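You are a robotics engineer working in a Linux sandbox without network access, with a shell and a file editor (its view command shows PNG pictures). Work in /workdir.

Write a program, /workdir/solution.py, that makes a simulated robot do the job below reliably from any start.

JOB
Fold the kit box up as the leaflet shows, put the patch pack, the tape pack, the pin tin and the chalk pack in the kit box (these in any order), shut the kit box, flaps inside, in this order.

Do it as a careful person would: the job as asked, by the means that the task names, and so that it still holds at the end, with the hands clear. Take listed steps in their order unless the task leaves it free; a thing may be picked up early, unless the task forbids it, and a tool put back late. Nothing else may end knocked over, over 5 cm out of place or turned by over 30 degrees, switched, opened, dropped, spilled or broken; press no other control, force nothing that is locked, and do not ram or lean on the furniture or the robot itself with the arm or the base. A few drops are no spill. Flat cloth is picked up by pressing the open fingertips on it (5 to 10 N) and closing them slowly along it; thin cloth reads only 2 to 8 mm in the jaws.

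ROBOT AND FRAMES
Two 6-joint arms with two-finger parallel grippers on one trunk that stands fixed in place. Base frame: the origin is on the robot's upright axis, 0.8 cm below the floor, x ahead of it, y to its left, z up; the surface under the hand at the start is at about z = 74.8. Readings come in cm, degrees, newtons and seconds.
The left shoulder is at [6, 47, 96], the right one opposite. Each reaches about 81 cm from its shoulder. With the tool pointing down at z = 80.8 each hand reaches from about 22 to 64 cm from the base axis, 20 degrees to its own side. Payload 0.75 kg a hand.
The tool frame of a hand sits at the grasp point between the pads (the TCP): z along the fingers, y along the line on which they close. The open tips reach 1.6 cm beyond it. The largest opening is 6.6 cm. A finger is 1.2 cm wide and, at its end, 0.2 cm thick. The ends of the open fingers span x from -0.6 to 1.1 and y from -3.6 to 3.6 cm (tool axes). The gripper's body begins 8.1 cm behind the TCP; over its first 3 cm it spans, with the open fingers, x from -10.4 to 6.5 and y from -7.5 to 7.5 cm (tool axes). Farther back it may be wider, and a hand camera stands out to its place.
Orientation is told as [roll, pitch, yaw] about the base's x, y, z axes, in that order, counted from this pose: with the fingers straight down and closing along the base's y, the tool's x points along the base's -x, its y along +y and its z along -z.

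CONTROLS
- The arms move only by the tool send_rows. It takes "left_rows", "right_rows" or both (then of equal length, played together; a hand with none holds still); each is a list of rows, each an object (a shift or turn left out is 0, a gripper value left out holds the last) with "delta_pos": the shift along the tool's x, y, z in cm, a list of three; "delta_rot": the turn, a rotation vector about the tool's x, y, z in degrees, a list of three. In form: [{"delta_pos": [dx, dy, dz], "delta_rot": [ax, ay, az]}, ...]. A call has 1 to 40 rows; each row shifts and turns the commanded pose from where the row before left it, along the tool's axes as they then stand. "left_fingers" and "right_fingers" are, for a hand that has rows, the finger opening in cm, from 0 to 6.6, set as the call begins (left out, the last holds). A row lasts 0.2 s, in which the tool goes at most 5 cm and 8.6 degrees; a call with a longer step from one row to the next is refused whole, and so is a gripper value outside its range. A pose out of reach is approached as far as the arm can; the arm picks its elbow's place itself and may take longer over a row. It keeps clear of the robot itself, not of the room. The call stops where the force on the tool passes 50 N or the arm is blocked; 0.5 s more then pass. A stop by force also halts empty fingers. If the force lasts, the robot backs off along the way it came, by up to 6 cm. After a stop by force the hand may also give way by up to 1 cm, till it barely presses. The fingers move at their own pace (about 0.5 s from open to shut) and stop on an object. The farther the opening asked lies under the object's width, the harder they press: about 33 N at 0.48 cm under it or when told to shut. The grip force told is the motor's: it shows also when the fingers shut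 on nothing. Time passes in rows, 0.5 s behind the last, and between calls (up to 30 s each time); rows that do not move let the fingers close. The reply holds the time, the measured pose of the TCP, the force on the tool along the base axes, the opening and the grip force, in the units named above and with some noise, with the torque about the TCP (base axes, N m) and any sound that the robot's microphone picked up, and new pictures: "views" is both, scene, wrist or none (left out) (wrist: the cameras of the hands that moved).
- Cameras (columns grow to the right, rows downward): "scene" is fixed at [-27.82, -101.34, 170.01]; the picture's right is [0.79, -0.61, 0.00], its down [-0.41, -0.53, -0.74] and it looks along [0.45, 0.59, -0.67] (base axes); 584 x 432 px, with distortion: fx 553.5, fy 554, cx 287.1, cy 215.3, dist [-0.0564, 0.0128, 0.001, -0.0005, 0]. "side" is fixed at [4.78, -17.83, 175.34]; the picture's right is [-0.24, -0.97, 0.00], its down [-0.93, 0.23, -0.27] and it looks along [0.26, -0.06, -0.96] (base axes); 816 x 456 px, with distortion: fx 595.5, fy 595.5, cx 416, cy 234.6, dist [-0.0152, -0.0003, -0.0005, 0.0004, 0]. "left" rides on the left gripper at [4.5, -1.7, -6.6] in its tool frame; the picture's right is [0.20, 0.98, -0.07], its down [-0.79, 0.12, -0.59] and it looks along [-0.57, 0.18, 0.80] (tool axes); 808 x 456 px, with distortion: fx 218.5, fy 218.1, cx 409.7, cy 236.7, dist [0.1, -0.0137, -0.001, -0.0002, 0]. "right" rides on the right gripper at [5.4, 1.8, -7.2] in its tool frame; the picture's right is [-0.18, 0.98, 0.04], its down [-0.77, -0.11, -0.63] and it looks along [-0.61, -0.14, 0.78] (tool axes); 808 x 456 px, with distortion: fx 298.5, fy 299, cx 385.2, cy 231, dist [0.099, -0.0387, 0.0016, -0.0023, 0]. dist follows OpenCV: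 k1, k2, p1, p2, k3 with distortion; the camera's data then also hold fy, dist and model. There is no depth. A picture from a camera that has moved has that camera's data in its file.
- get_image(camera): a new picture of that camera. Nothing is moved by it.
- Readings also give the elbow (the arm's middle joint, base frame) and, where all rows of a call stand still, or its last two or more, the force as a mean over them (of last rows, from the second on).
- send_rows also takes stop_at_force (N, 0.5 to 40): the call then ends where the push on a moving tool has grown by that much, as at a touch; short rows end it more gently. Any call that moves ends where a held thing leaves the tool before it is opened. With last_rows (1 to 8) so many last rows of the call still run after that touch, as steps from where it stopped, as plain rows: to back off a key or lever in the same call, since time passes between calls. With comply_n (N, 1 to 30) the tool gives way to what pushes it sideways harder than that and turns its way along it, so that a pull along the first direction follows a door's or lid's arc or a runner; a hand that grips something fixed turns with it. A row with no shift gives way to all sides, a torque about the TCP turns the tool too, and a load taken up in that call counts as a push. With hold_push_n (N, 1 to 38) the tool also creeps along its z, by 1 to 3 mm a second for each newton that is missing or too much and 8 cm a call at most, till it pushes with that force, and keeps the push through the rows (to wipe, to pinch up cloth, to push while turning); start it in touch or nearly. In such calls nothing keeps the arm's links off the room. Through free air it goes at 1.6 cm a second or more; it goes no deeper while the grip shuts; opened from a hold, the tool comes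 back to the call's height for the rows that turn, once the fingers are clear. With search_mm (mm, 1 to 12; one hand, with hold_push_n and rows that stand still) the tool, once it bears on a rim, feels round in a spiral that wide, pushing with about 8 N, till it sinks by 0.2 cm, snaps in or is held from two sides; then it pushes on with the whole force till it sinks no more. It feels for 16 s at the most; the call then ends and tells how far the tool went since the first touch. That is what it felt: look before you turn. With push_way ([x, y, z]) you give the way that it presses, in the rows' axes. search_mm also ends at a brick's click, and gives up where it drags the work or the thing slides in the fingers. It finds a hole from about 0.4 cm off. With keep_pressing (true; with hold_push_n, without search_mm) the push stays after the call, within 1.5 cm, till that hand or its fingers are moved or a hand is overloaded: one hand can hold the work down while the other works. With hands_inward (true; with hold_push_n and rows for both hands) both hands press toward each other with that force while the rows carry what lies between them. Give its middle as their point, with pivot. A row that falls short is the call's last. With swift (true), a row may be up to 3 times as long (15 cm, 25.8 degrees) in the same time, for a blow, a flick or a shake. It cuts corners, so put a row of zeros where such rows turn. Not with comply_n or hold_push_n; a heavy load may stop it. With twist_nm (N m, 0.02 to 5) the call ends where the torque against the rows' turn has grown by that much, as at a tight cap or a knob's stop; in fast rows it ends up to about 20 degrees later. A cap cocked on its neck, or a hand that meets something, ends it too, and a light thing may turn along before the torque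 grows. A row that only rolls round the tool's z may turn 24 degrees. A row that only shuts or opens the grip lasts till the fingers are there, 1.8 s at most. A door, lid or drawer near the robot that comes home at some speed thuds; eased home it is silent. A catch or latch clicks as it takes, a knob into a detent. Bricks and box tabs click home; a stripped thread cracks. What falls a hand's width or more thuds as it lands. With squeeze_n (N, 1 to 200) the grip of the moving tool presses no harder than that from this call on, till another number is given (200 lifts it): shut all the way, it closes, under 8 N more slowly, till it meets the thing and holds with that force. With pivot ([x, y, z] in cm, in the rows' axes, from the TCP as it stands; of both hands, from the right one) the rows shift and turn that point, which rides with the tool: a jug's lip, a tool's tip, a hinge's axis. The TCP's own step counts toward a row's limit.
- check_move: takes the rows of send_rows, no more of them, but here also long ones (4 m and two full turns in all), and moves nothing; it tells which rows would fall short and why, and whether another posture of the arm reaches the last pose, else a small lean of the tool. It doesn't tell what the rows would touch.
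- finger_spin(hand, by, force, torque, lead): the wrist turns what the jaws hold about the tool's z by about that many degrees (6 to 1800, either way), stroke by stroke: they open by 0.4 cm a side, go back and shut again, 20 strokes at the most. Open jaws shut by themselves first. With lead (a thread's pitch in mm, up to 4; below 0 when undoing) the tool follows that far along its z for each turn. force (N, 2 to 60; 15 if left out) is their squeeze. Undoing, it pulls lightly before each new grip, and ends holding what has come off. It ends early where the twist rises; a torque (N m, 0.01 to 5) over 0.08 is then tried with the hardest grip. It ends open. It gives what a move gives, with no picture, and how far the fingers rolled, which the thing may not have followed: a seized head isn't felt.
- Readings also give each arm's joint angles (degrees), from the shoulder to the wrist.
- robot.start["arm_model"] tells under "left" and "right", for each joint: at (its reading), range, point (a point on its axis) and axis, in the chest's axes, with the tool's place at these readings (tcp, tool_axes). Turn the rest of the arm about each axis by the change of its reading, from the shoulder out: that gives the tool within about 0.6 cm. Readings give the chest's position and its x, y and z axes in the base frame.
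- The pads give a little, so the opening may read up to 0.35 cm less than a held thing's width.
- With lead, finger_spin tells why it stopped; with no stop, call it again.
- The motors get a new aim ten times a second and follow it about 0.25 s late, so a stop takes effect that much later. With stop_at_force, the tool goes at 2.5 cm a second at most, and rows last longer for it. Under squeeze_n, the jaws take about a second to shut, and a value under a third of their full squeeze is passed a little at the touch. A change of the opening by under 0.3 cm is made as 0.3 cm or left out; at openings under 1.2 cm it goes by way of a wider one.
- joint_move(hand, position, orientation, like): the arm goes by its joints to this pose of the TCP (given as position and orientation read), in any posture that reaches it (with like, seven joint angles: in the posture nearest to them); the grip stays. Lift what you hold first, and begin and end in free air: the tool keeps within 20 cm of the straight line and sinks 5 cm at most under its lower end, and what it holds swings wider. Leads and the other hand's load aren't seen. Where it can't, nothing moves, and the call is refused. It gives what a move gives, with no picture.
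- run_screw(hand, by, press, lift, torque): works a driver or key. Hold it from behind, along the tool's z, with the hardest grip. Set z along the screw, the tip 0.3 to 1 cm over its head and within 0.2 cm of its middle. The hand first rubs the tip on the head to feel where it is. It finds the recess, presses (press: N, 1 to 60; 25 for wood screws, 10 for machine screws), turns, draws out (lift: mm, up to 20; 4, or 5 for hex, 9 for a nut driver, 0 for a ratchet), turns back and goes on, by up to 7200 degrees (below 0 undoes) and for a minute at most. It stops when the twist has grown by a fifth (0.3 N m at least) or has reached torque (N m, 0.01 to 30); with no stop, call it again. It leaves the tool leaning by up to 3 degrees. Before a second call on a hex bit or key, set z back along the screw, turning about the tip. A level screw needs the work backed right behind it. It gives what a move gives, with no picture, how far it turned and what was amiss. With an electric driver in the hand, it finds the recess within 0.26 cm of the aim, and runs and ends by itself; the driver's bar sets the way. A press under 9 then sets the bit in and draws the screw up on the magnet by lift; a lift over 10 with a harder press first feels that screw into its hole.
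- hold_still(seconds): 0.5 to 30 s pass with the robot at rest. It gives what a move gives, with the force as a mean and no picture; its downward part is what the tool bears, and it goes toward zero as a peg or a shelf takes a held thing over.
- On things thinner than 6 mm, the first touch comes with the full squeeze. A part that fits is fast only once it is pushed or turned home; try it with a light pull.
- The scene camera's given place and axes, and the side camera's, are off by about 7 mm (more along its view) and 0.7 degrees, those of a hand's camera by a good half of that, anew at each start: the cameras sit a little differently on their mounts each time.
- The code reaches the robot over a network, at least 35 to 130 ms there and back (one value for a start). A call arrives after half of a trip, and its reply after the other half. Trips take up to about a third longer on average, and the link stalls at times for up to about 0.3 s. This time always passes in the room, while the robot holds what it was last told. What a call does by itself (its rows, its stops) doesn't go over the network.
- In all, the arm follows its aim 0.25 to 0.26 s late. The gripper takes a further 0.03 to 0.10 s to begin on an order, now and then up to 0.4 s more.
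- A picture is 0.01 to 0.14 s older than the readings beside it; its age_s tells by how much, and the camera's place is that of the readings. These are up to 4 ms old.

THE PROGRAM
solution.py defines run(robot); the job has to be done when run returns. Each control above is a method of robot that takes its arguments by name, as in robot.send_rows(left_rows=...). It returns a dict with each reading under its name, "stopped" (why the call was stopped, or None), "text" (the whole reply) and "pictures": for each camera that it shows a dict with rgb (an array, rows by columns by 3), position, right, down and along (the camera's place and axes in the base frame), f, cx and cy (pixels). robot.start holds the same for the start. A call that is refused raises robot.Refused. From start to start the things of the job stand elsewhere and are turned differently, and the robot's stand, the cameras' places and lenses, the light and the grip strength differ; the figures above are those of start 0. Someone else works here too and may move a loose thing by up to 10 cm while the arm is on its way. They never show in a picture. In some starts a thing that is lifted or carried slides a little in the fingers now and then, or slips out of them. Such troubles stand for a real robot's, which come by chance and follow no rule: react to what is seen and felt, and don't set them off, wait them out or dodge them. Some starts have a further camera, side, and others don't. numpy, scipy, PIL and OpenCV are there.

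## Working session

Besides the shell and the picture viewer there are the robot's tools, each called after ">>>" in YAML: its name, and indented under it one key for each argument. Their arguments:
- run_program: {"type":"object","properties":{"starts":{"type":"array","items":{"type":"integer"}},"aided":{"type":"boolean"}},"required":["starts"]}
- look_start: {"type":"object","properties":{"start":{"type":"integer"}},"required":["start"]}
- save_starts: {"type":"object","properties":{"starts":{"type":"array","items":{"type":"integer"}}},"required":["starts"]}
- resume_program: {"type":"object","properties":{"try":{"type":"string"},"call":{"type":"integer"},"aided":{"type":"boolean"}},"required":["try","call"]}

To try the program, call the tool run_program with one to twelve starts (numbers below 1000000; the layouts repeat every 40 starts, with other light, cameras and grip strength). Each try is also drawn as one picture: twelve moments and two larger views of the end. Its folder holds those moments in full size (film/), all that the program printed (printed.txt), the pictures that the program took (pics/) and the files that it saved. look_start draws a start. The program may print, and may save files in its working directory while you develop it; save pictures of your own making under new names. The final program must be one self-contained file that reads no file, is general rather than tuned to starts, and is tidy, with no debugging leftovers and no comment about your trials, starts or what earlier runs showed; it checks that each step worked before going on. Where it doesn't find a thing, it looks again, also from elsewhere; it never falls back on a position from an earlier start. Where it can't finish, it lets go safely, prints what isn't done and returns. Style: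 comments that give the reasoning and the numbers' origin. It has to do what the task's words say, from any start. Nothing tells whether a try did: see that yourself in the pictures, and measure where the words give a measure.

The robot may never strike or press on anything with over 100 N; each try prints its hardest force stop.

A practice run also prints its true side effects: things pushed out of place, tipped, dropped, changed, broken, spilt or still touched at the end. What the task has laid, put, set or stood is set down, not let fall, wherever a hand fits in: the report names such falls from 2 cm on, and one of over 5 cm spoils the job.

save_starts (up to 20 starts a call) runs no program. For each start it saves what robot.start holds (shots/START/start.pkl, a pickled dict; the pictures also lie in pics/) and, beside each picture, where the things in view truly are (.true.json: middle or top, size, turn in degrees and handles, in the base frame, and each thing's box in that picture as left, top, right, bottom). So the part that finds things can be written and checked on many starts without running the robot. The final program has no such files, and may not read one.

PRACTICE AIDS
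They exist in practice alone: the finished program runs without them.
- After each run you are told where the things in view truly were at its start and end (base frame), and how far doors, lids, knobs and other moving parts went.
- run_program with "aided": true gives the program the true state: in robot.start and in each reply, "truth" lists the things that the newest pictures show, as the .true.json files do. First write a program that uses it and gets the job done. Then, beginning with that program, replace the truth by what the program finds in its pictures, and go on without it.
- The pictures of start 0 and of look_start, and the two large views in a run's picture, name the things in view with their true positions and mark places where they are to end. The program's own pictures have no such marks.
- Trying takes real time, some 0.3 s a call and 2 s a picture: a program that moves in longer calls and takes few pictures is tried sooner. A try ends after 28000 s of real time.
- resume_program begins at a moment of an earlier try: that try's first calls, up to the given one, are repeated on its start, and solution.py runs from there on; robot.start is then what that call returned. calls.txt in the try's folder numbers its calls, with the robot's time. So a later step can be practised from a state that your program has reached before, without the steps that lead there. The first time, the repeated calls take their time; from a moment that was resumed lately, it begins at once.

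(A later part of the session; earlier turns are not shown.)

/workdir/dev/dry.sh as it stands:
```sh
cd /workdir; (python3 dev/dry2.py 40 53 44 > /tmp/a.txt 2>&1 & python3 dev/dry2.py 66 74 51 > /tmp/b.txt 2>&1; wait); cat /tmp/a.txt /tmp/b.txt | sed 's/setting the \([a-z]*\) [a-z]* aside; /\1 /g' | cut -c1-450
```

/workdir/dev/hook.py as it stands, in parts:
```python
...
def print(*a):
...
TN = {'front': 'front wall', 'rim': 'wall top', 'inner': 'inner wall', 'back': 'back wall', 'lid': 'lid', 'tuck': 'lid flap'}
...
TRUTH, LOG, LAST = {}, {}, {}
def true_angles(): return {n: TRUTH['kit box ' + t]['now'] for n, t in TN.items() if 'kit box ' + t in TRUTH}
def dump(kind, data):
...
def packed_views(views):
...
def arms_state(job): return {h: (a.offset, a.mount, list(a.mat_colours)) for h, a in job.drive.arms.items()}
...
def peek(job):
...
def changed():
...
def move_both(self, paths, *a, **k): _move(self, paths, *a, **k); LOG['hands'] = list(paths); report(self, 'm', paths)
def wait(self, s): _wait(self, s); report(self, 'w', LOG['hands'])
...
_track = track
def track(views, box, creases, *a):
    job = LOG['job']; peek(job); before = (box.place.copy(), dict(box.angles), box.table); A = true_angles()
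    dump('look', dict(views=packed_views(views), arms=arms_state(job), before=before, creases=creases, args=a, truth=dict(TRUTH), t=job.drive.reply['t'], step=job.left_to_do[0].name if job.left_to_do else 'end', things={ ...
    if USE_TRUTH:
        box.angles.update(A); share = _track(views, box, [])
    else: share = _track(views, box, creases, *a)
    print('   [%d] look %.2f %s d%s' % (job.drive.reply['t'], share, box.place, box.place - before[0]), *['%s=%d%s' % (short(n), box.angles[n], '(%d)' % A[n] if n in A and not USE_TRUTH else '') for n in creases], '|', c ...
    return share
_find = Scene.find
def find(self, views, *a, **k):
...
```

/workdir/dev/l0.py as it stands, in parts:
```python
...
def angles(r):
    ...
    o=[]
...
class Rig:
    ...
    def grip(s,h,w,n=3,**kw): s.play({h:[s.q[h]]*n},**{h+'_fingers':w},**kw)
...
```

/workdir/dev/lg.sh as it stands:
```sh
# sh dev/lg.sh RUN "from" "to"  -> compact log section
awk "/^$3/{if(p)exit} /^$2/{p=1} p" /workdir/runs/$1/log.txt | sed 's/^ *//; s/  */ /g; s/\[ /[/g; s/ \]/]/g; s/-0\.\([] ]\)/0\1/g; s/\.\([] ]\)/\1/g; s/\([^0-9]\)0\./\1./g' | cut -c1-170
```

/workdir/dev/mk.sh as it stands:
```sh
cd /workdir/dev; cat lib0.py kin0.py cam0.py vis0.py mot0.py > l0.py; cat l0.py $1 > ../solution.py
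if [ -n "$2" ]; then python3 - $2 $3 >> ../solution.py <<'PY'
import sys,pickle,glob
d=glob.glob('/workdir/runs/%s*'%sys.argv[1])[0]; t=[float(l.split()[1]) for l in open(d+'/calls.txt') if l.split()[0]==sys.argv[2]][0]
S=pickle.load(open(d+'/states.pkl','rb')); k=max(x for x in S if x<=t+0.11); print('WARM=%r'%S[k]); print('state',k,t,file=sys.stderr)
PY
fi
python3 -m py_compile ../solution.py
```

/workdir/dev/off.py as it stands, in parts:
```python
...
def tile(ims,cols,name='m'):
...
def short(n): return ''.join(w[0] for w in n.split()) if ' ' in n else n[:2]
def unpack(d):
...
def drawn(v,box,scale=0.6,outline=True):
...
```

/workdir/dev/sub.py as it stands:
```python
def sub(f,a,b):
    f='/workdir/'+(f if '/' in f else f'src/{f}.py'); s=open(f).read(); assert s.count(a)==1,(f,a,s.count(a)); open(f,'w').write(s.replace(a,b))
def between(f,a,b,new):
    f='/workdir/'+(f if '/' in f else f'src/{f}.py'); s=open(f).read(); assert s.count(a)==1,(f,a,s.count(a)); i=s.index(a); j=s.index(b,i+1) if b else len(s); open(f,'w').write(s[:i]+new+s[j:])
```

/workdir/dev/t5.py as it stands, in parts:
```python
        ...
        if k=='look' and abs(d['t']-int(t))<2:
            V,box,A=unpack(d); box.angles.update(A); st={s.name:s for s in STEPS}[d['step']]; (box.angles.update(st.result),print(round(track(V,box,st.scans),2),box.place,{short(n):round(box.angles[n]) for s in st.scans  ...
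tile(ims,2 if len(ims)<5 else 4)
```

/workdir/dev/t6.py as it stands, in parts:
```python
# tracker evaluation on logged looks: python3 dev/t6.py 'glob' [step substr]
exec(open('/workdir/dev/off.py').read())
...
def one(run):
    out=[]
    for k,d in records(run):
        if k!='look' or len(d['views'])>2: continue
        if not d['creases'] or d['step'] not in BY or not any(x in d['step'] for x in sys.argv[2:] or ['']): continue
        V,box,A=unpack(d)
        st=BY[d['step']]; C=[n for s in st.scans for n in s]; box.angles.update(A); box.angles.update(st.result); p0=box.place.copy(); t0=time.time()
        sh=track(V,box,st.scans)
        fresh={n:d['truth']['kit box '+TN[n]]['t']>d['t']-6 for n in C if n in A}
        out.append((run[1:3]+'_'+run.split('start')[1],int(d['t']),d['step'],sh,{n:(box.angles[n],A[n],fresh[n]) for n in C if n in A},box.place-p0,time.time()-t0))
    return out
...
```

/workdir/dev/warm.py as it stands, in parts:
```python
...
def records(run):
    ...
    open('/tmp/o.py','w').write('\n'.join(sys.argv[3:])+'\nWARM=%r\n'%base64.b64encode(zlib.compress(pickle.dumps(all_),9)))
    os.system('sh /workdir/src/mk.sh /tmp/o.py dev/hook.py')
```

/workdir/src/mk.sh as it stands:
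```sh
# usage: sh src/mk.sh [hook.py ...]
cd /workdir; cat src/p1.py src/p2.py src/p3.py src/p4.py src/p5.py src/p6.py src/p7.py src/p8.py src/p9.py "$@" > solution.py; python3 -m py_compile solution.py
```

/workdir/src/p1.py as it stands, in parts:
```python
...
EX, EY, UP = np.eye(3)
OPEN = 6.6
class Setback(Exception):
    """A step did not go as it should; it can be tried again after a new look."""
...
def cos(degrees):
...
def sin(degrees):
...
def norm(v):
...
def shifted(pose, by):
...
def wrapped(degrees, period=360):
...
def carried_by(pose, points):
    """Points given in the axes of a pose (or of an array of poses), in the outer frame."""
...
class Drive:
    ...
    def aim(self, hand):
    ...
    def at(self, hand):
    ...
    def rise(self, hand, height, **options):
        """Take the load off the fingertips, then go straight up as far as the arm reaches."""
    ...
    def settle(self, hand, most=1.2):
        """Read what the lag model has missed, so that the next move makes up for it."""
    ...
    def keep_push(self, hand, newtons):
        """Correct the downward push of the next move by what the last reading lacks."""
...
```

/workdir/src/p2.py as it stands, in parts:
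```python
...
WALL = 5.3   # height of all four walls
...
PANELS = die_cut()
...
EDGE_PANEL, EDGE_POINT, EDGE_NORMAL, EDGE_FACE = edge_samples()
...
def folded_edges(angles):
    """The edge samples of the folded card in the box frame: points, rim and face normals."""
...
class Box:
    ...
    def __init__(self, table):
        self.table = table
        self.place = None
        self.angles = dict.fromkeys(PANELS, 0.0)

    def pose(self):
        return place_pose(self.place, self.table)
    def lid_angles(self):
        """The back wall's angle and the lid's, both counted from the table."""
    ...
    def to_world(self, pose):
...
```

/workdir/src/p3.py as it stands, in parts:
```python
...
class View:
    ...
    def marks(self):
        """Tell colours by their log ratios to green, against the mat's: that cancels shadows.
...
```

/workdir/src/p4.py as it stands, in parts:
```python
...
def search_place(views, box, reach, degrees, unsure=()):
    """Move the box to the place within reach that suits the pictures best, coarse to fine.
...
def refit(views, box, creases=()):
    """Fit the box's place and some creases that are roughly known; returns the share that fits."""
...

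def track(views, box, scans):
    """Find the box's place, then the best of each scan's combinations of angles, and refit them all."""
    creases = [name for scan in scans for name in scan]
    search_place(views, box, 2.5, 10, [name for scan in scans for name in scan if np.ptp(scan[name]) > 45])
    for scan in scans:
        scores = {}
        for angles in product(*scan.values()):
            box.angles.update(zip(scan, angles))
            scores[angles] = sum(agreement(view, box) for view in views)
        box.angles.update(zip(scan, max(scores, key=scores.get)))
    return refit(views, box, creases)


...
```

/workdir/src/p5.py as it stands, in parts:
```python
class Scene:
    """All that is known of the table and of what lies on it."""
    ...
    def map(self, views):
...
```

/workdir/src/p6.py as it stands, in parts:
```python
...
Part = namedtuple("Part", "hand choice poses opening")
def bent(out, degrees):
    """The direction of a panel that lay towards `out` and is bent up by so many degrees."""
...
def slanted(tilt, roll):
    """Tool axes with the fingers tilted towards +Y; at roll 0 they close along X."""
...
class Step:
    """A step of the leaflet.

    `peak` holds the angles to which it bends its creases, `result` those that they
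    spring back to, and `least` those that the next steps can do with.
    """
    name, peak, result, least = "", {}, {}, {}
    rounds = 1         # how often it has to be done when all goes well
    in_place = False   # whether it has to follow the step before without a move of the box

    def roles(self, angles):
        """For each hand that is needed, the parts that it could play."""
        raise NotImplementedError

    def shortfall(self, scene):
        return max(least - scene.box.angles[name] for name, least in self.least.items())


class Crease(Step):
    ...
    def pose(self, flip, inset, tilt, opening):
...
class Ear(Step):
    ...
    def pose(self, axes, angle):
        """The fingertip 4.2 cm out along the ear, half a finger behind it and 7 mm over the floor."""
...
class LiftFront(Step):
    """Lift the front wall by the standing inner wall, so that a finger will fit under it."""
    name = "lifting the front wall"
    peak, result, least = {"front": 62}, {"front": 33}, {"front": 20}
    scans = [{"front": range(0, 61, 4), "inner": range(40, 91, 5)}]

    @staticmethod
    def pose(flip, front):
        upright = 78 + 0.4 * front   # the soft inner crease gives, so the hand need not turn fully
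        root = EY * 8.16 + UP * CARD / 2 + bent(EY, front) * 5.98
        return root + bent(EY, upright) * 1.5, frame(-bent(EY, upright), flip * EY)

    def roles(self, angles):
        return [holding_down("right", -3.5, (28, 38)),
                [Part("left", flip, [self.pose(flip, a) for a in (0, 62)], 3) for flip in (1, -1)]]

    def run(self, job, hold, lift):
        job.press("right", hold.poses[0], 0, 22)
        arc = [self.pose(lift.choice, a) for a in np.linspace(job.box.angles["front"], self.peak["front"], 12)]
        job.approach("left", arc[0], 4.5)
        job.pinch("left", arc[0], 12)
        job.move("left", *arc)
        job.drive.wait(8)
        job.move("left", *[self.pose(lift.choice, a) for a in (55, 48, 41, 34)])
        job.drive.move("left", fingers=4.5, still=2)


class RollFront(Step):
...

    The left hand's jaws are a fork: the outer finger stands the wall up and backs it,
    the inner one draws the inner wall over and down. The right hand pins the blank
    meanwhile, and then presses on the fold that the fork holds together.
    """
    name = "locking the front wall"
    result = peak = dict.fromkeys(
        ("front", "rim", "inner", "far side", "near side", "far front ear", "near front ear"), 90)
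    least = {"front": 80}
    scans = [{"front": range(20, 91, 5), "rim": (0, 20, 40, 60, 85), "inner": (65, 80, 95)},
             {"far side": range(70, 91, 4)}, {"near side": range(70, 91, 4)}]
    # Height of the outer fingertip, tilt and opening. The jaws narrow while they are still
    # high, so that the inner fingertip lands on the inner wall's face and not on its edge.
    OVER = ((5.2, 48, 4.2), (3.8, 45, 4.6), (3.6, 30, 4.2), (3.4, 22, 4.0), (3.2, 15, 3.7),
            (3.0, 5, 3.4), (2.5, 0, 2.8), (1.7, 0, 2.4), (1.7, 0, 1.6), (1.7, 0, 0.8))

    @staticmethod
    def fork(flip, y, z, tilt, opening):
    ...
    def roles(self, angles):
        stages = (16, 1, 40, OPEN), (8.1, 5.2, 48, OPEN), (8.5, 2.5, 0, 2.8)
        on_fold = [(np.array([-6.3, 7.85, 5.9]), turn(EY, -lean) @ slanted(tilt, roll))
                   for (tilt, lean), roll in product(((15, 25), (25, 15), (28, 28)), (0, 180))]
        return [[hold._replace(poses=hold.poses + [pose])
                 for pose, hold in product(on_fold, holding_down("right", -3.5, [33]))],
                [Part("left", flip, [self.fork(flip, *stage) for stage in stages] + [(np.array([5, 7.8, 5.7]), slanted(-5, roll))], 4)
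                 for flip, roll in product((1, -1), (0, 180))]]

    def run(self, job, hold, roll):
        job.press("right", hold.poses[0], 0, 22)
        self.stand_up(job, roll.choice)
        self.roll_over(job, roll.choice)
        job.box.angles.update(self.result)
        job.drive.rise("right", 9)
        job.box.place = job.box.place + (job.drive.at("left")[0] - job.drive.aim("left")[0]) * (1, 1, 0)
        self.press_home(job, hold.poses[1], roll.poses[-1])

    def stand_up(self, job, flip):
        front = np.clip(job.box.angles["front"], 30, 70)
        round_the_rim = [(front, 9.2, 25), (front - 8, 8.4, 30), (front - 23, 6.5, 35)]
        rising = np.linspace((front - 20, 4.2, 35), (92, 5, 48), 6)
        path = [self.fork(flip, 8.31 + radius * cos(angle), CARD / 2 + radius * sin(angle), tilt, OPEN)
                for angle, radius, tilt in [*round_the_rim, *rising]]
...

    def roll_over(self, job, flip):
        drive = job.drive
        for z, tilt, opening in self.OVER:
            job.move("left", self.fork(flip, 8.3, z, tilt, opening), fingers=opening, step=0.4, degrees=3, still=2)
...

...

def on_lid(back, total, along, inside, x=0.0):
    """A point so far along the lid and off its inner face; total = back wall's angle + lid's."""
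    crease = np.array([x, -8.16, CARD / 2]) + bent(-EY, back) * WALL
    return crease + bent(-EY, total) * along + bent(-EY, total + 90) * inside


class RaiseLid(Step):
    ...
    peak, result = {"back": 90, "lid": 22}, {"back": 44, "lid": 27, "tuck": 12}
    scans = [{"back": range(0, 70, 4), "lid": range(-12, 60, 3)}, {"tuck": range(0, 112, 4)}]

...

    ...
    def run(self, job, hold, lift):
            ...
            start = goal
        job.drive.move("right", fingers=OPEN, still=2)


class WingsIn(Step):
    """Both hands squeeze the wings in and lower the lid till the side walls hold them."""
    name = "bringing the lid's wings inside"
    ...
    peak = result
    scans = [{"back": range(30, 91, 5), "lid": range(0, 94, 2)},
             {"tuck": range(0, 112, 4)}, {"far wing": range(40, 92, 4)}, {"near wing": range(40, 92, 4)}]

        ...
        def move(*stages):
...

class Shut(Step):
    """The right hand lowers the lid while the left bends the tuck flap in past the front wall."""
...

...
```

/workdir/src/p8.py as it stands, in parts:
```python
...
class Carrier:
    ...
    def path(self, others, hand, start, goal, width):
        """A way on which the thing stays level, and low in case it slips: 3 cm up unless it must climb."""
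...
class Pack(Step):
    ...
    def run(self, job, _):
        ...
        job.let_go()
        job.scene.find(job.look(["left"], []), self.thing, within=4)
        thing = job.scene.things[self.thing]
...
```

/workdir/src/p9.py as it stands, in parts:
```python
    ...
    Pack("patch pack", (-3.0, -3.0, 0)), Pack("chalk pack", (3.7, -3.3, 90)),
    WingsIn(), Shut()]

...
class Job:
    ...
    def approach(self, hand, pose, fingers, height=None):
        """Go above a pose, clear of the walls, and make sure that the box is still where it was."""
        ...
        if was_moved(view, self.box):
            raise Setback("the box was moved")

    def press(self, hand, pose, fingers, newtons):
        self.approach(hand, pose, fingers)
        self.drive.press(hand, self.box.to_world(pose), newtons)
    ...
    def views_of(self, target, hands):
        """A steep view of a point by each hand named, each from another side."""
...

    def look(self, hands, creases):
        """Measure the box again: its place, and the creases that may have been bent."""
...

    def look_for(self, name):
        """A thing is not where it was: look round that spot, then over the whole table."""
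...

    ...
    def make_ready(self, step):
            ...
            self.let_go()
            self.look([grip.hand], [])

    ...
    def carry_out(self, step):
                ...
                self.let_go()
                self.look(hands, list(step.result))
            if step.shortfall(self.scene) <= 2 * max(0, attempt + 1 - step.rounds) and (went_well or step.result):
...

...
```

View /workdir/pics/m.png

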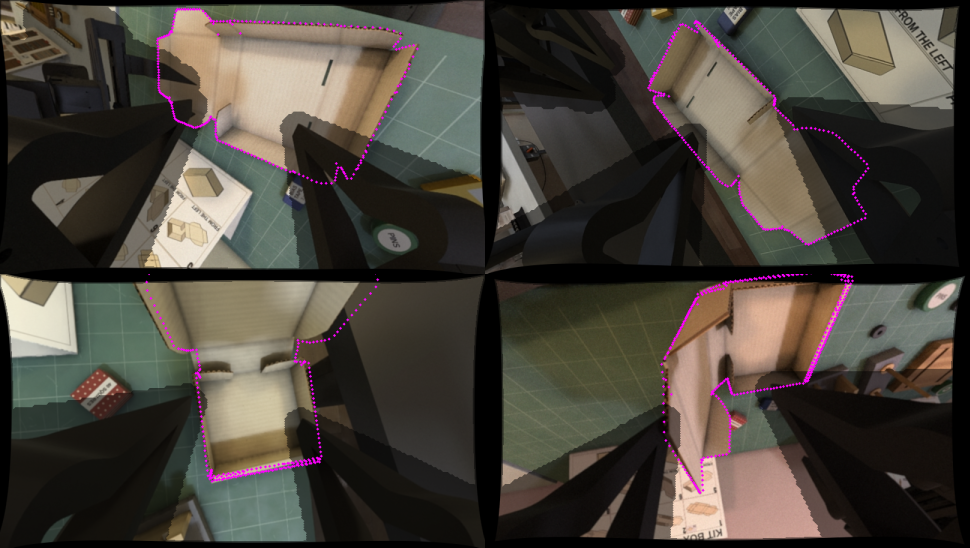

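```bash
cd /workdir && cat > /tmp/q.py <<'EOF'
exec(open('/workdir/dev/off.py').read())
for k,d in records('050_start80'):
    if k=='look' and d['t']>1700 and d['t']<2300:
        T=d['truth']['kit box']; print(int(d['t']),{k:v for k,v in T.items() if k in('middle','turn','t','turned','yaw')} if d['t']>1750 else T, d['before'][0])
        if abs(d['t']-1869)<2:
            V,box,A=unpack(d); tile([cv2.resize(np.dstack([np.uint8(np.clip(v.marks[m]*200,0,255))]*3),None,fx=.6,fy=.6) for m in ('warmth','mat') for v in V],2)
EOF
python3 /tmp/q.py
```

```text
1742 {'name': 'kit box', 'centre': [34.0, 2.2, 74.9], 'size': [17.3, 16.3, 0.3], 'yaw': 173.0, 'tilt': 0, 'foot_top_z': [74.8, 75.1], 't': 1742.0} [33.75  1.8  -7.88]
1796 {'yaw': 172.0, 't': 1796.0} [33.8   1.93 -7.9 ]
1869 {'yaw': 168.0, 't': 1869.6} [33.99  1.9  -8.28]
1884 {'yaw': 168.0, 't': 1884.6} [ 37.19   3.59 -27.8 ]
1956 {'yaw': 166.0, 't': 1956.9} [ 33.59   2.13 -12.28]
2010 {'yaw': 165.0, 't': 2010.7} [ 32.92   2.49 -14.9 ]
2049 {'yaw': 165.0, 't': 2049.8} [ 32.89   2.85 -15.81]
2060 {'yaw': 165.0, 't': 2060.3} [ 33.2    3.35 -15.45]
2103 {'yaw': 164.0, 't': 2103.7} [ 33.11   3.23 -15.4 ]
2173 {'yaw': 164.0, 't': 2173.6} [ 32.8    3.29 -16.4 ]
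2243 {'yaw': 164.0, 't': 2243.3} [ 33.18   3.18 -16.38]
2294 {'yaw': 163.0, 't': 2294.5} [ 33.54   3.06 -16.54]
```

View /workdir/pics/m.png

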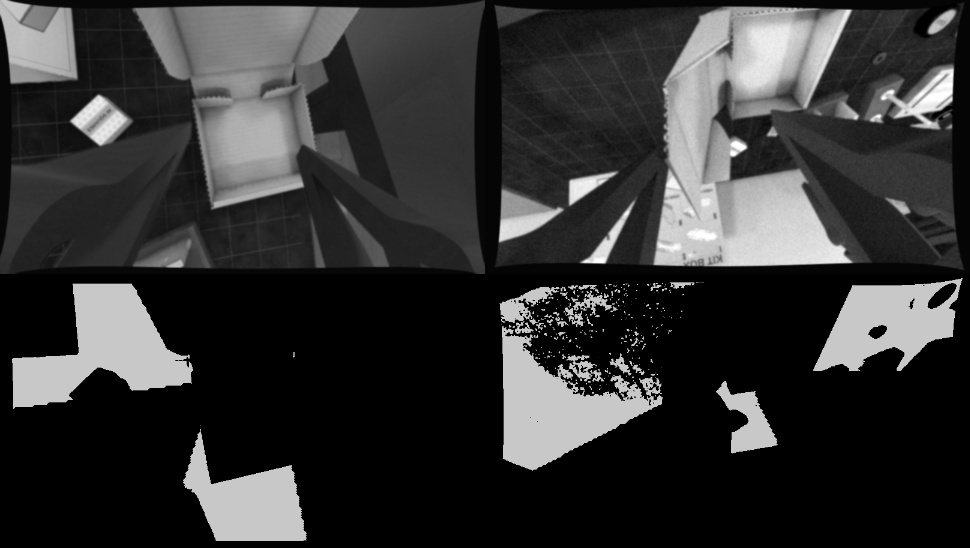

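```bash
cd /workdir && python3 - <<'EOF'
import sys; sys.path.insert(0,'/workdir/dev')
from sub import *
sub('p6','''{"back": range(0, 70, 4), "lid": range(-12, 60, 3)}''','''{"back": range(0, 70, 6), "lid": np.arange(-12, 60, 1.5)}''')
sub('p6','''{"back": range(30, 91, 5), "lid": range(0, 94, 2)}''','''{"back": range(30, 91, 6), "lid": np.arange(6, 92, 1.5)}''')
sub('dev/t6.py','''box.angles.update(A); box.angles.update(st.result); p0''','''T=d['truth']['kit box']; tp=np.array([*T['centre'][:2],wrapped(T['yaw']-180)])
        if norm((box.place-tp)[:2])>4: box.place=tp.copy()
        box.angles.update(A); box.angles.update(st.result); p0''')
EOF
OMP_NUM_THREADS=1 python3 dev/t6.py '049*,050*' rais brin shut;  python3 dev/t5.py 50_80@1869 50_91@2254 track
```

```text
rais back 1 med -1.0 p80 1.0 bad 0
rais lid 3 med 1.6 p80 4.4 bad 1 50_80@1869:34/28
rais tuck 3 med -1.2 p80 2.5 bad 0
brin back 12 med 2.7 p80 3.3 bad 1 50_80@2452:54/48
brin lid 12 med -3.8 p80 5.7 bad 2 50_80@2452:32/40 50_80@2522:31/38
brin tuck 12 med 6.3 p80 15.1 bad 7 50_80@2366:33/12 50_80@2345:29/12 50_91@2345:28/13 50_80@2323:27/12 50_80@2522:22/14 50_80@2452:21/14
brin wing 24 med 2.7 p80 6.0 bad 5 50_80@2452:88/64 50_80@2345:87/64 50_80@2323:87/64 50_80@2522:75/65 50_80@2366:71/64
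shut back 2 med 0.2 p80 0.3 bad 0
shut lid 2 med -0.2 p80 0.4 bad 0
shut tuck 2 med 0.6 p80 0.7 bad 0
shut wing 4 med -8.1 p80 8.6 bad 4 49_66@2051:79/88 49_66@2096:79/88 49_66@2096:80/88 49_66@2051:80/88
share [0.32 0.39 0.55 0.67] time [3.96 4.31] 50_80@1869:0.32 50_80@2345:0.41 50_80@2522:0.42
0.32 [ 33.84   2.17 -10.69] {'ba': 43, 'li': 34, 'tu': 16}
0.57 [ 38.76  -1.52 -43.37] {'ba': 48, 'li': 25, 'tu': 17, 'fw': 66, 'nw': 65}
```

View /workdir/pics/m.png

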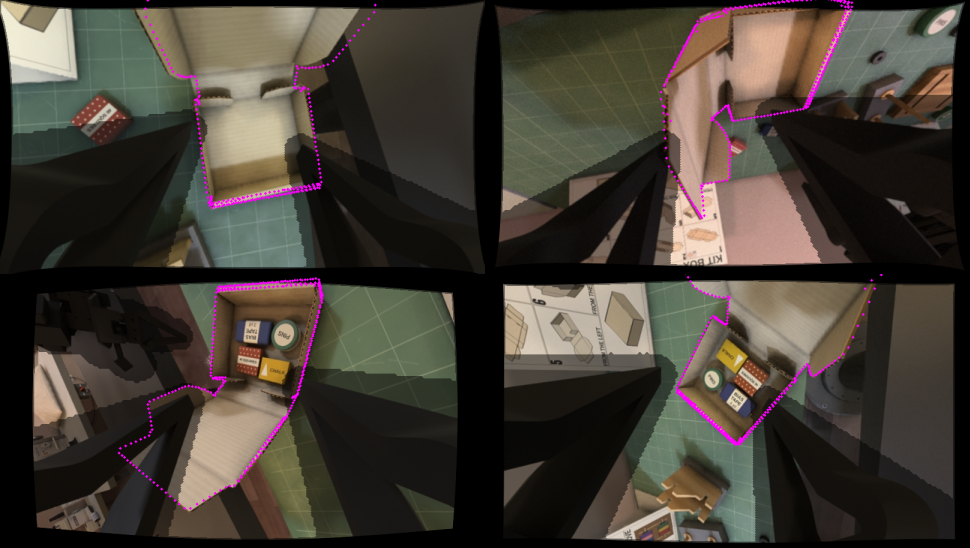

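```bash
cd /workdir && cat > /tmp/q.py <<'EOF'
exec(open('/workdir/dev/off.py').read())
ims=[]
for k,d in records('050_start80'):
    if k=='look' and abs(d['t']-1884)<2:
        V,box,A=unpack(d); print({short(n):round(a) for n,a in A.items()}, d['truth']['kit box'])
        for v in V:
            box.angles.update(A); box.angles['tuck']=12; box.place=np.array([33.6,2.1,-12.]); s=refit([v],box); s=refit([v],box); print(v.arm.hand,np.degrees(v.q).round(),round(s,2),box.place); ims.append(drawn(v,box))
tile(ims,2)
EOF
python3 /tmp/q.py
```

```text
{'fr': 90, 'ri': 91, 'in': 88, 'ba': 46, 'li': 27, 'tu': 12, 'fs': 90, 'ffe': 90, 'fbe': 94, 'fw': 64, 'ns': 90, 'nfe': 90, 'nbe': 92, 'nw': 64} {'name': 'kit box', 'centre': [33.8, 2.4, 74.9], 'size': [17.3, 16.3, 0.3], 'yaw': 168.0, 'tilt': 0, 'foot_top_z': [74.8, 75.1], 't': 1884.6}
left [-43.  33.  67. -33.  72. -93.] 0.55 [33.93  1.89 -7.6 ]
right [ 73.   9.  94. -18.  68.  79.] 0.35 [ 33.69   2.67 -13.11]
left [-65.  29.  63.   3.  71. -94.] 0.48 [ 33.45   2.25 -11.74]
right [ 18.  11. 115.  56.  66.  50.] 0.72 [ 33.65   2.09 -12.56]
```

View /workdir/pics/m.png

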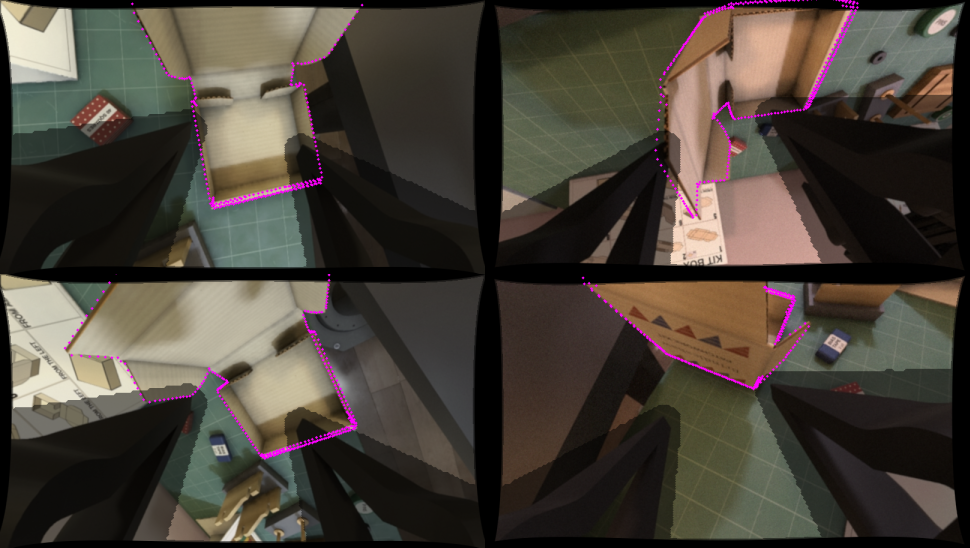

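```bash
cd /workdir; sh dev/lg.sh 049_start66 "raising" "packing" | tail -n +7;  sh dev/lg.sh 049_start66 bringing zzz | head -32; sh dev/lg.sh 050_start91 bringing zzz | head -8
```

```text
m r [0 -28.7 8.9] e[0 0 -.1] F[0 0 2] w4.51/0 
m r [0 -28.7 1.8] e[0 0 0] F[1 1 2] w4.51/0 
m r [-.2 -28.8 1.5] e[-.2 -.1 -.3] F[0 1 1] w.50/0 tu=86
m r [-.1 -9.8 22] e[-.1 -.1 -.3] F[-2 -7 -2] w.23/12 ba=78 li=9 tu=1
w r [-.1 -9.8 22] e[-.1 -.1 -.3] F[-4 -6 -1] w.23/13 
m r [-.1 -2 20.8] e[-.1 -.2 -.2] F[-4 -10 -1] w.23/13 ba=90 li=22 tu=-24
w r [-.1 -2 20.8] e[-.1 -.1 -.2] F[-3 -9 -2] w.23/12 
m r [-.1 -5.4 21.6] e[-.1 .4 1] F[3 6 7] w.23/12 ba=80 tu=-18
w r [-.1 -5.4 21.6] e[-.1 .4 1] F[3 7 6] w.23/12 
m r [-.1 -17.2 19.9] e[-.1 .1 .1] F[2 5 1] w.23/12 ba=54 li=13 tu=21
w r [-.1 -17.2 19.9] e[-.1 0 .1] F[1 5 1] w.23/12 
m r [0 -17.3 19.9] e[0 0 .1] F[2 4 1] w6.56/0 ba=48 li=10
m r [.1 -17.3 21.6] e[.1 0 -.2] F[1 0 -2] w6.56/0 
m l [0 1.5 8.9] e[0 0 -.1] F[0 0 -3] w.00/23 ba=42
[1700] look .72 [34.4 2.5 -7.7] d[0 .2 0] ba=42 li=9 | 
bringing the lid's wings inside
moving the box to [38.0, -2.0, -30.0]
m l [-.1 8 3.4] e[-.1 .1 .1] F[1 1 1] w3.40/0 
m l [-.2 8 3.1] e[-.2 .2 -.2] F[-3 3 2] w.86/22 
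m l [-.2 7.8 3.1] e[-.2 0 -.2] F[-5 2 1] w.86/21 in=91
m l [0 7.8 3] e[0 -.1 -.3] F[-6 3 1] w2.87/0 ri=87
m l [-.1 7.7 8.9] e[-.1 -.1 -.1] F[0 -1 -3] w2.87/0 
[1907] look .68 [38.1 -1.9 -30.3] d[.1 .1 -.3] | 
m l [-15.2 -19.6 13.5] e[-.2 -.2 1] F[-1 0 1] w.00/19 
m r [8.5 -16.5 12.9] e[.6 0 -.1] F[5 3 -1] w.00/10 l [-8.5 -16.9 12.8] e[-.6 -.4 -.3] F[-7 6 0] w.00/20 ba=38 fw=92 nw=86
m r [8.3 2 7.4] e[.4 -.1 .3] F[-1 -6 5] w.00/10 l [-8 1.9 7] e[-.1 -.2 0] F[1 -1 2] w.00/20 li=45 fw=64 nw=65
w r [8.3 2 7.3] e[.4 -.1 .2] F[-1 -5 4] w.00/10 l [-8 1.9 7] e[-.1 -.2 -.1] F[0 -1 1] w.00/20 
m r [12 1.9 6.9] e[0 -.2 -.2] F[-4 -9 0] w.00/10 l [-11.9 2.2 7.2] e[.1 0 .1] F[4 -2 -2] w.00/20 ba=42
m l [-12 2.1 9.1] e[0 0 0] F[1 -1 -3] w.00/19 
m r [12 1.9 9] e[0 -.3 -.1] F[0 0 -2] w.00/10 
[1952] look .63 [38.7 -.6 -34.3] d[.7 1.3 -4] ba=42 li=22 fw=63 nw=63 | li=22 tu=52
m l [-15 -17.2 14.1] e[0 .1 -.2] F[-3 4 0] w.00/23 
m r [8.6 -13.9 13.9] e[.7 -.1 0] F[4 4 -1] w.00/0 l [-8.4 -14.1 13.8] e[-.5 -.3 -.2] F[-6 4 1] w.00/23 fw=90 nw=86
m r [9 2 7.2] e[1.1 -.2 .2] F[0 -6 4] w.00/0 l [-8.1 2.1 6.9] e[-.2 0 -.1] F[-2 -1 2] w.00/23 li=54 nw=91
w r [9 2 7.2] e[1.1 -.1 .1] F[0 -6 2] w.00/0 l [-8.1 2.1 6.9] e[-.2 0 -.1] F[-2 0 2] w.00/23 
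m r [12 2 7] e[0 -.2 -.1] F[-4 -8 0] w.00/0 l [-11.9 2.2 7.1] e[.1 .1 .1] F[4 -2 -3] w.00/23 fw=87 nw=87
m l [-12 2.2 9.1] e[0 0 0] F[0 1 -3] w.00/23 
m r [12 1.9 9] e[0 -.2 0] F[0 1 -3] w.00/0 
[1996] look .72 [38.9 -1.3 -29] d[.2 -.7 5.2] ba=89 li=52 fw=87 nw=87 | ba=89
shutting the lid
m r [-.1 -2 11.9] e[-.1 -.1 0] F[0 1 2] w.00/13 
m r [0 0 9.1] e[0 -.1 0] F[-1 -6 2] w.00/14 li=65
m l [0 12.8 12.3] e[0 0 -.2] F[-5 0 1] w3.01/0 
m l [.1 7.6 8.8] e[.1 1 -.3] F[-7 2 1] w3.04/0 tu=90
m l [.5 8.2 6.5] e[.5 1.1 0] F[-4 4 3] w3.01/0 r [.1 .6 8.2] e[.1 0 .5] F[-1 -12 11] w.00/14 li=72 tu=92
m l [0 14.2 12.5] e[0 .1 .1] F[1 0 -3] w3.01/0 li=75 tu=52
m r [.1 1.2 6] e[.1 .4 .8] F[1 -1 9] w.00/14 li=87 tu=21
bringing the lid's wings inside
moving the box to [38.0, -4.0, -30.0]
m l [0 7.8 3.3] e[0 0 0] F[0 0 2] w3.60/0 
m l [-.1 7.9 2.9] e[-.1 .1 -.4] F[-1 1 1] w.84/23 
m l [0 7.9 3.1] e[0 0 -.2] F[-8 3 1] w.84/24 ri=76 in=104
m l [0 7.9 3.1] e[0 0 -.2] F[-1 1 -1] w2.86/0 ba=43
m l [-.1 7.8 8.9] e[-.1 -.1 -.1] F[2 -1 -3] w2.86/0 
[2167] look .53 [38.1 -4 -30.5] d[.1 0 -.5] | 
```

```bash
cd /workdir && python3 - <<'EOF'
import sys; sys.path.insert(0,'/workdir/dev')
from sub import *
# RollFront
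sub('p6','''                [Part("left", flip, [self.fork(flip, *stage) for stage in stages] + [(np.array([5, 7.8, 5.7]), slanted(-5, roll))], 4)
                 for flip, roll in product((1, -1), (0, 180))]]
''','''                [Part("left", flip, [self.fork(flip, *stage) for stage in stages], 4) for flip in (1, -1)]]

    def shortfall(self, scene):
        return max(80 - scene.box.angles["front"], 3 * (not scene.box.clicked))
''')
sub('p6','''    least = {"front": 80}
''','')
between('p6','''    def run(self, job, hold, roll):''','''    def stand_up(self, job, flip):''','''    def run(self, job, hold, roll):
        job.press("right", hold.poses[0], 0, 22)
        if job.box.angles["front"] < 80:
            self.stand_up(job, roll.choice)
            self.roll_over(job, roll.choice, self.OVER)
        else:
            job.approach("left", roll.poses[-1], 2.8)
            self.roll_over(job, roll.choice, self.OVER[-4:])
        job.box.angles.update(self.result)
        job.drive.rise("right", 9)
        self.press_home(job, hold.poses[1])

''')
sub('p6','''    def roll_over(self, job, flip):
        drive = job.drive
        for z, tilt, opening in self.OVER:''','''    def roll_over(self, job, flip, stages):
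        drive = job.drive
        for z, tilt, opening in stages:''')
between('p6','''    @staticmethod
    def bear_on_fold''','''

def on_lid''','''    @staticmethod
    def press_home(job, on_fold):
        """Only the fold's inner 5 mm give leverage, and the fork has drawn the box along: look first."""
        drive, clicks = job.drive, job.drive.clicks
        refit([job.approach("right", on_fold, 0)], job.box)
        for across in (0, 0.25, -0.25):
            drive.press("right", job.box.to_world(shifted(on_fold, EY * across)), 15)
            for push in (22, 28, 33, 37, 40, 42, 43):   # the robot stops at 50 N
                if drive.at("right")[0][2] < job.box.table + WALL - 0.6:   # it has slid off
                    break
                drive.keep_push("right", push)
                drive.move("right", still=2)
                drive.wait(3)
            drive.rise("right", 3)
            if drive.clicks > clicks:
                job.box.clicked = True
                return
''')
sub('p6',"np.array([-6.3, 7.85, 5.9])","np.array([-6.3, 7.8, 5.85])")
sub('p2','''        self.angles = dict.fromkeys(PANELS, 0.0)
''','''        self.angles = dict.fromkeys(PANELS, 0.0)
        self.clicked = False   # whether the inner wall's tabs were heard going home
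''')
sub('p6','''        job.drive.move("right", fingers=OPEN, still=2)


class WingsIn''','''        job.drive.move("right", fingers=OPEN, still=2)
        job.drive.rise("right", 4)


class WingsIn''')
sub('p6','''    spring back to, and `least` those that the next steps can do with.
    """
    name, peak, result, least = "", {}, {}, {}''','''    spring back to, `least` those that the next steps can do with, and `scans` all
    that a look afterwards has to reckon with.
    """
    name, peak, result, least, scans = "", {}, {}, {}, []''')
between('p6','class Shut(Step):','','''class TuckIn(Step):
    """The right hand lowers the lid to just over the front wall; the left bends the tuck flap in."""
    name, in_place = "bending the tuck flap in", True
    result = peak = {"back": 90, "lid": 66, "tuck": 103}
    least, scans = {"tuck": 90}, WingsIn.scans[:2]

    @staticmethod
    def on_top(axes, total):
        return on_lid(90, total, 9, -0.2), axes

    @staticmethod
    def on_tuck(axes, total, tuck):
        """Half a finger's thickness makes 12 degrees at the middle of the flap."""
        return on_lid(90, total, 15.35 + 2.45 * cos(tuck - 12), 2.45 * sin(tuck - 12)), axes

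    def roles(self, angles):
        tops = [slanted(tilt, roll) for tilt, roll in product((20, 35), (0, 70, 110, 180, 250, 290))]
        return [[Part("right", axes, [self.on_top(axes, total) for total in (140, 182)], 0) for axes in tops],
                [Part("left", axes, [self.on_tuck(axes, 156, 30), self.on_tuck(axes, 168, 108)], 3)
                 for axes in (slanted(-55, 180), slanted(-55, 0))]]

    def bend_in(self, job, top, tuck):
        start = job.box.lid_angles()[1]
        total = np.clip(start, 156, 163)   # from 163 degrees on, the flap's edge is below the wall's top
        job.approach("right", self.on_top(top.choice, start - 6), 0, height=4)
        job.move("right", self.on_top(top.choice, min(start - 6, total)))
        job.move("right", self.on_top(top.choice, total), step=0.4)
        angles = np.append(np.arange(job.box.angles["tuck"] - 30, 112, 10), [112, 112])
        job.approach("left", self.on_tuck(tuck.choice, total, min(angles[0], 50)), 3, height=4)
        for angle in angles:   # slowly, so that the crease yields before the lid sinks or the box slides
            job.move("left", self.on_tuck(tuck.choice, total, angle), step=1)
            job.drive.wait(3)
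            job.drive.settle("left", most=2.5)

    def run(self, job, top, tuck):
        self.bend_in(job, top, tuck)
        job.drive.wait(6)
        job.move("left", shifted(self.on_tuck(tuck.choice, 158, 108), EY * 5 + UP * 3))


class Shut(TuckIn):
    """Lower the lid while the left hand steers the tuck flap past the front wall, and press it home."""
    name = "shutting the lid"
    result = peak = {"back": 90, "lid": 90, "tuck": 103}

    def shortfall(self, scene):
        return max(175 - scene.box.lid_angles()[1], 60 - scene.box.angles["tuck"])

    def run(self, job, top, tuck):
        drive = job.drive
        if job.box.lid_angles()[1] < 168:
            self.bend_in(job, top, tuck)
            drive.move_both({"left": [job.box.to_world(self.on_tuck(tuck.choice, 168, 108))],
                             "right": [job.box.to_world(self.on_top(top.choice, 168))]}, step=0.4)
            if drive.at("right")[0][2] - drive.aim("right")[0][2] > 0.4:
                raise Setback("the tuck flap stands on the front wall")
            job.move("left", shifted(self.on_tuck(tuck.choice, 168, 108), EY * 7 + UP * 6))
        else:
            job.approach("right", self.on_top(top.choice, 168), 0, height=3)
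        job.move("right", *[self.on_top(top.choice, total) for total in (168, 174, 180, 184)], step=0.3)
        drive.keep_push("right", 10)
        drive.move("right")
        drive.wait(12)


''')
# job
sub('p9','''            raise Setback("the box was moved")

    def press''','''            raise Setback("the box was moved")
        return view

    def press''')
between('p9','    def look(self, hands, creases):','    def look_for','''    def look(self, hands, scans=()):
        """Measure the box again: its place, and the creases that may have been bent."""
        box, cloud = self.box, folded_edges(self.box.angles)[0]
        panels = [name for scan in scans for name in scan] or ["floor"]
        middles = [cloud[EDGE_PANEL == list(PANELS).index(name)].mean(axis=0) for name in panels]
        target = carried_by(box.pose(), 0.75 * np.mean(middles, axis=0))[0]
        before = box.place, dict(box.angles)
        views = self.views_of(target, (list(hands) * 2)[:2])
        if track(views, box, scans, 2.5) < 0.45:   # look again, and farther afield
            views, outcomes = self.views_of(target, ("right", "left", "right")), []
            for reach in (2.5, 6, 13):
                box.place, box.angles = before[0], dict(before[1])
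                outcomes.append((track(views, box, scans, reach) - reach / 200, box.place, box.angles))
            _, box.place, box.angles = max(outcomes, key=lambda outcome: outcome[0])
        return views

''')
sub('p9','self.look([grip.hand], [])','self.look([grip.hand])')
sub('p9','self.look(hands, list(step.result))','self.look(hands, step.scans)')
sub('p9','    WingsIn(), Shut()]','    WingsIn(), TuckIn(), Shut()]')
sub('p8','job.look(["left"], [])','job.look(["left"])')
sub('p4','def track(views, box, scans):','def track(views, box, scans, reach):')
sub('p4','search_place(views, box, 2.5, 10, [name','search_place(views, box, reach, 3 + 3 * reach, [name')
sub('dev/t6.py','track(V,box,st.scans)','track(V,box,st.scans,2.5)')
sub('dev/t5.py','track(V,box,st.scans)','track(V,box,st.scans,2.5)')
between('dev/hook.py','def track(views, box, creases, *a):','_find = Scene.find','''def track(views, box, scans, reach):
    job = LOG['job']; before = (box.place.copy(), dict(box.angles), box.table); creases = [n for s in scans for n in s]
    if reach < 3:
        peek(job)
        dump('look', dict(views=packed_views(views), arms=arms_state(job), before=before, creases=creases, truth=dict(TRUTH), t=job.drive.reply['t'], step=job.left_to_do[0].name if job.left_to_do else 'end', things={n: tuple(t) for n, t in job.scene.things.items()}))
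    A = true_angles(); share = _track(views, box, scans, reach)
    fresh = lambda n: '' if TRUTH['kit box ' + TN[n]]['t'] > job.drive.reply['t'] - 12 else '?'
    print('   [%d] look%s %.2f %s d%s' % (job.drive.reply['t'], '' if reach < 3 else reach, share, box.place, box.place - before[0]), *['%s=%d%s' % (short(n), box.angles[n], '(%d%s)' % (A[n], fresh(n)) if n in A else '') for n in creases], '|', *[c for c in changed().split() if c.split('=')[0] not in map(short, creases)])
    return share
''')
EOF
cat dev/dry2.py; grep -n "def track" -A16 src/p4.py | head -5
```

```text
# kinematic dry run of the whole job on stored surveys
exec(open('/workdir/dev/t2.py').read().split("if __name__")[0]); load2=load
exec(open('/workdir/dev/mock.py').read().split("if __name__")[0])
RealView=View; JOINT_BAND=JOINT_BAND_PER_LOAD=JOINT_GIVE=JOINT_SAG=np.zeros(6)
for st in [int(a) for a in sys.argv[1:]] or ST:
    View=RealView; V,arms,T,box=load2(st); m=Mock(st%40); job=Job(m); job.scene.box.__dict__.update(box.__dict__); job.scene.map(V)
    View=lambda *a:None; was_moved=lambda *a:False; track=lambda *a:1; job.scene.find=lambda *a,**k:list(SIZES)
    job.survey=lambda:setattr(job,'planner',Planner(job.scene,STEPS)); d=job.drive
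    d.push=lambda h:-d.arms[h].force[2]/0.7
    def opening(h):
        w=d.reply[h+'_opening']; f=sys._getframe(1)
        while f and f.f_code.co_name=='<listcomp>': f=f.f_back
        if w<0.3 and f.f_code.co_name=='lever': return 6.2
        if w<0.3 and 'width' in f.f_locals: return f.f_locals['width']
        return w
    d.opening=opening; t0=time.time(); out=[]; pr=print; print=lambda *a:out.append(' '.join(map(str,a)))
    try: job.run()
    except Setback as e: print('  FAIL',e)
    print=pr; print(st,m.n,'calls',int(m.t),'s cpu',int(time.time()-t0)); print('  ',''.join(o.strip()+'; ' if o.startswith(' ') else '<'+''.join(x[:2] for x in o.split()[-2:])+'>' for o in out if 'moving the box' not in o))
151:def track(views, box, scans, reach):
152-    """Find the box's place, then the best of each scan's combinations of angles, and refit them all."""
153-    creases = [name for scan in scans for name in scan]
154-    search_place(views, box, reach, 3 + 3 * reach, [name for scan in scans for name in scan if np.ptp(scan[name]) > 45])
155-    for scan in scans:
```

```bash
cd /workdir && sed -i 's/track=lambda \*a:1;/track=refit=lambda *a:1; job.box.clicked=True;/' dev/dry2.py && sh dev/dry.sh | cut -c1-200; printf 'VERBOSE=("ing",)\n' > /tmp/o.py; sh src/mk.sh /tmp/o.py dev/hook.py
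```

```text
40 688 calls 1467 s cpu 23
   <fasi><nesi><thin><baea>pin chalk patch <baea><frea><frea>tape <frwa><frwa><newi><fawi><thtu><thli><tapa><piti><papa><chpa><wiin><flin><thli>
53 635 calls 1343 s cpu 18
   <fasi>pin <nesi><thin><baea><baea><frea><frea><frwa><frwa><newi><fawi><thtu><thli><tapa><piti><papa><chpa><wiin><flin><thli>
44 628 calls 1312 s cpu 19
   <fasi>tape <nesi><thin><baea>patch pin <baea><frea><frea><frwa><frwa><newi><fawi><thtu><thli><tapa><piti><papa><chpa><wiin><flin><thli>
66 630 calls 1337 s cpu 19
   <fasi><nesi><thin><baea>patch tape <baea><frea><frea><frwa><frwa><newi><fawi><thtu><thli><tapa><piti><papa><chpa><wiin><flin><thli>
74 645 calls 1367 s cpu 20
   <fasi><nesi><thin><baea>tape patch <baea><frea><frea><frwa><frwa><newi><fawi><thtu><thli><tapa><piti><papa><chpa><wiin><flin><thli>
51 652 calls 1404 s cpu 20
   <fasi>patch chalk <nesi><thin><baea><baea><frea><frea><frwa><frwa><newi><fawi><thtu><thli>pin <tapa><piti><papa><chpa><wiin><flin><thli>
```

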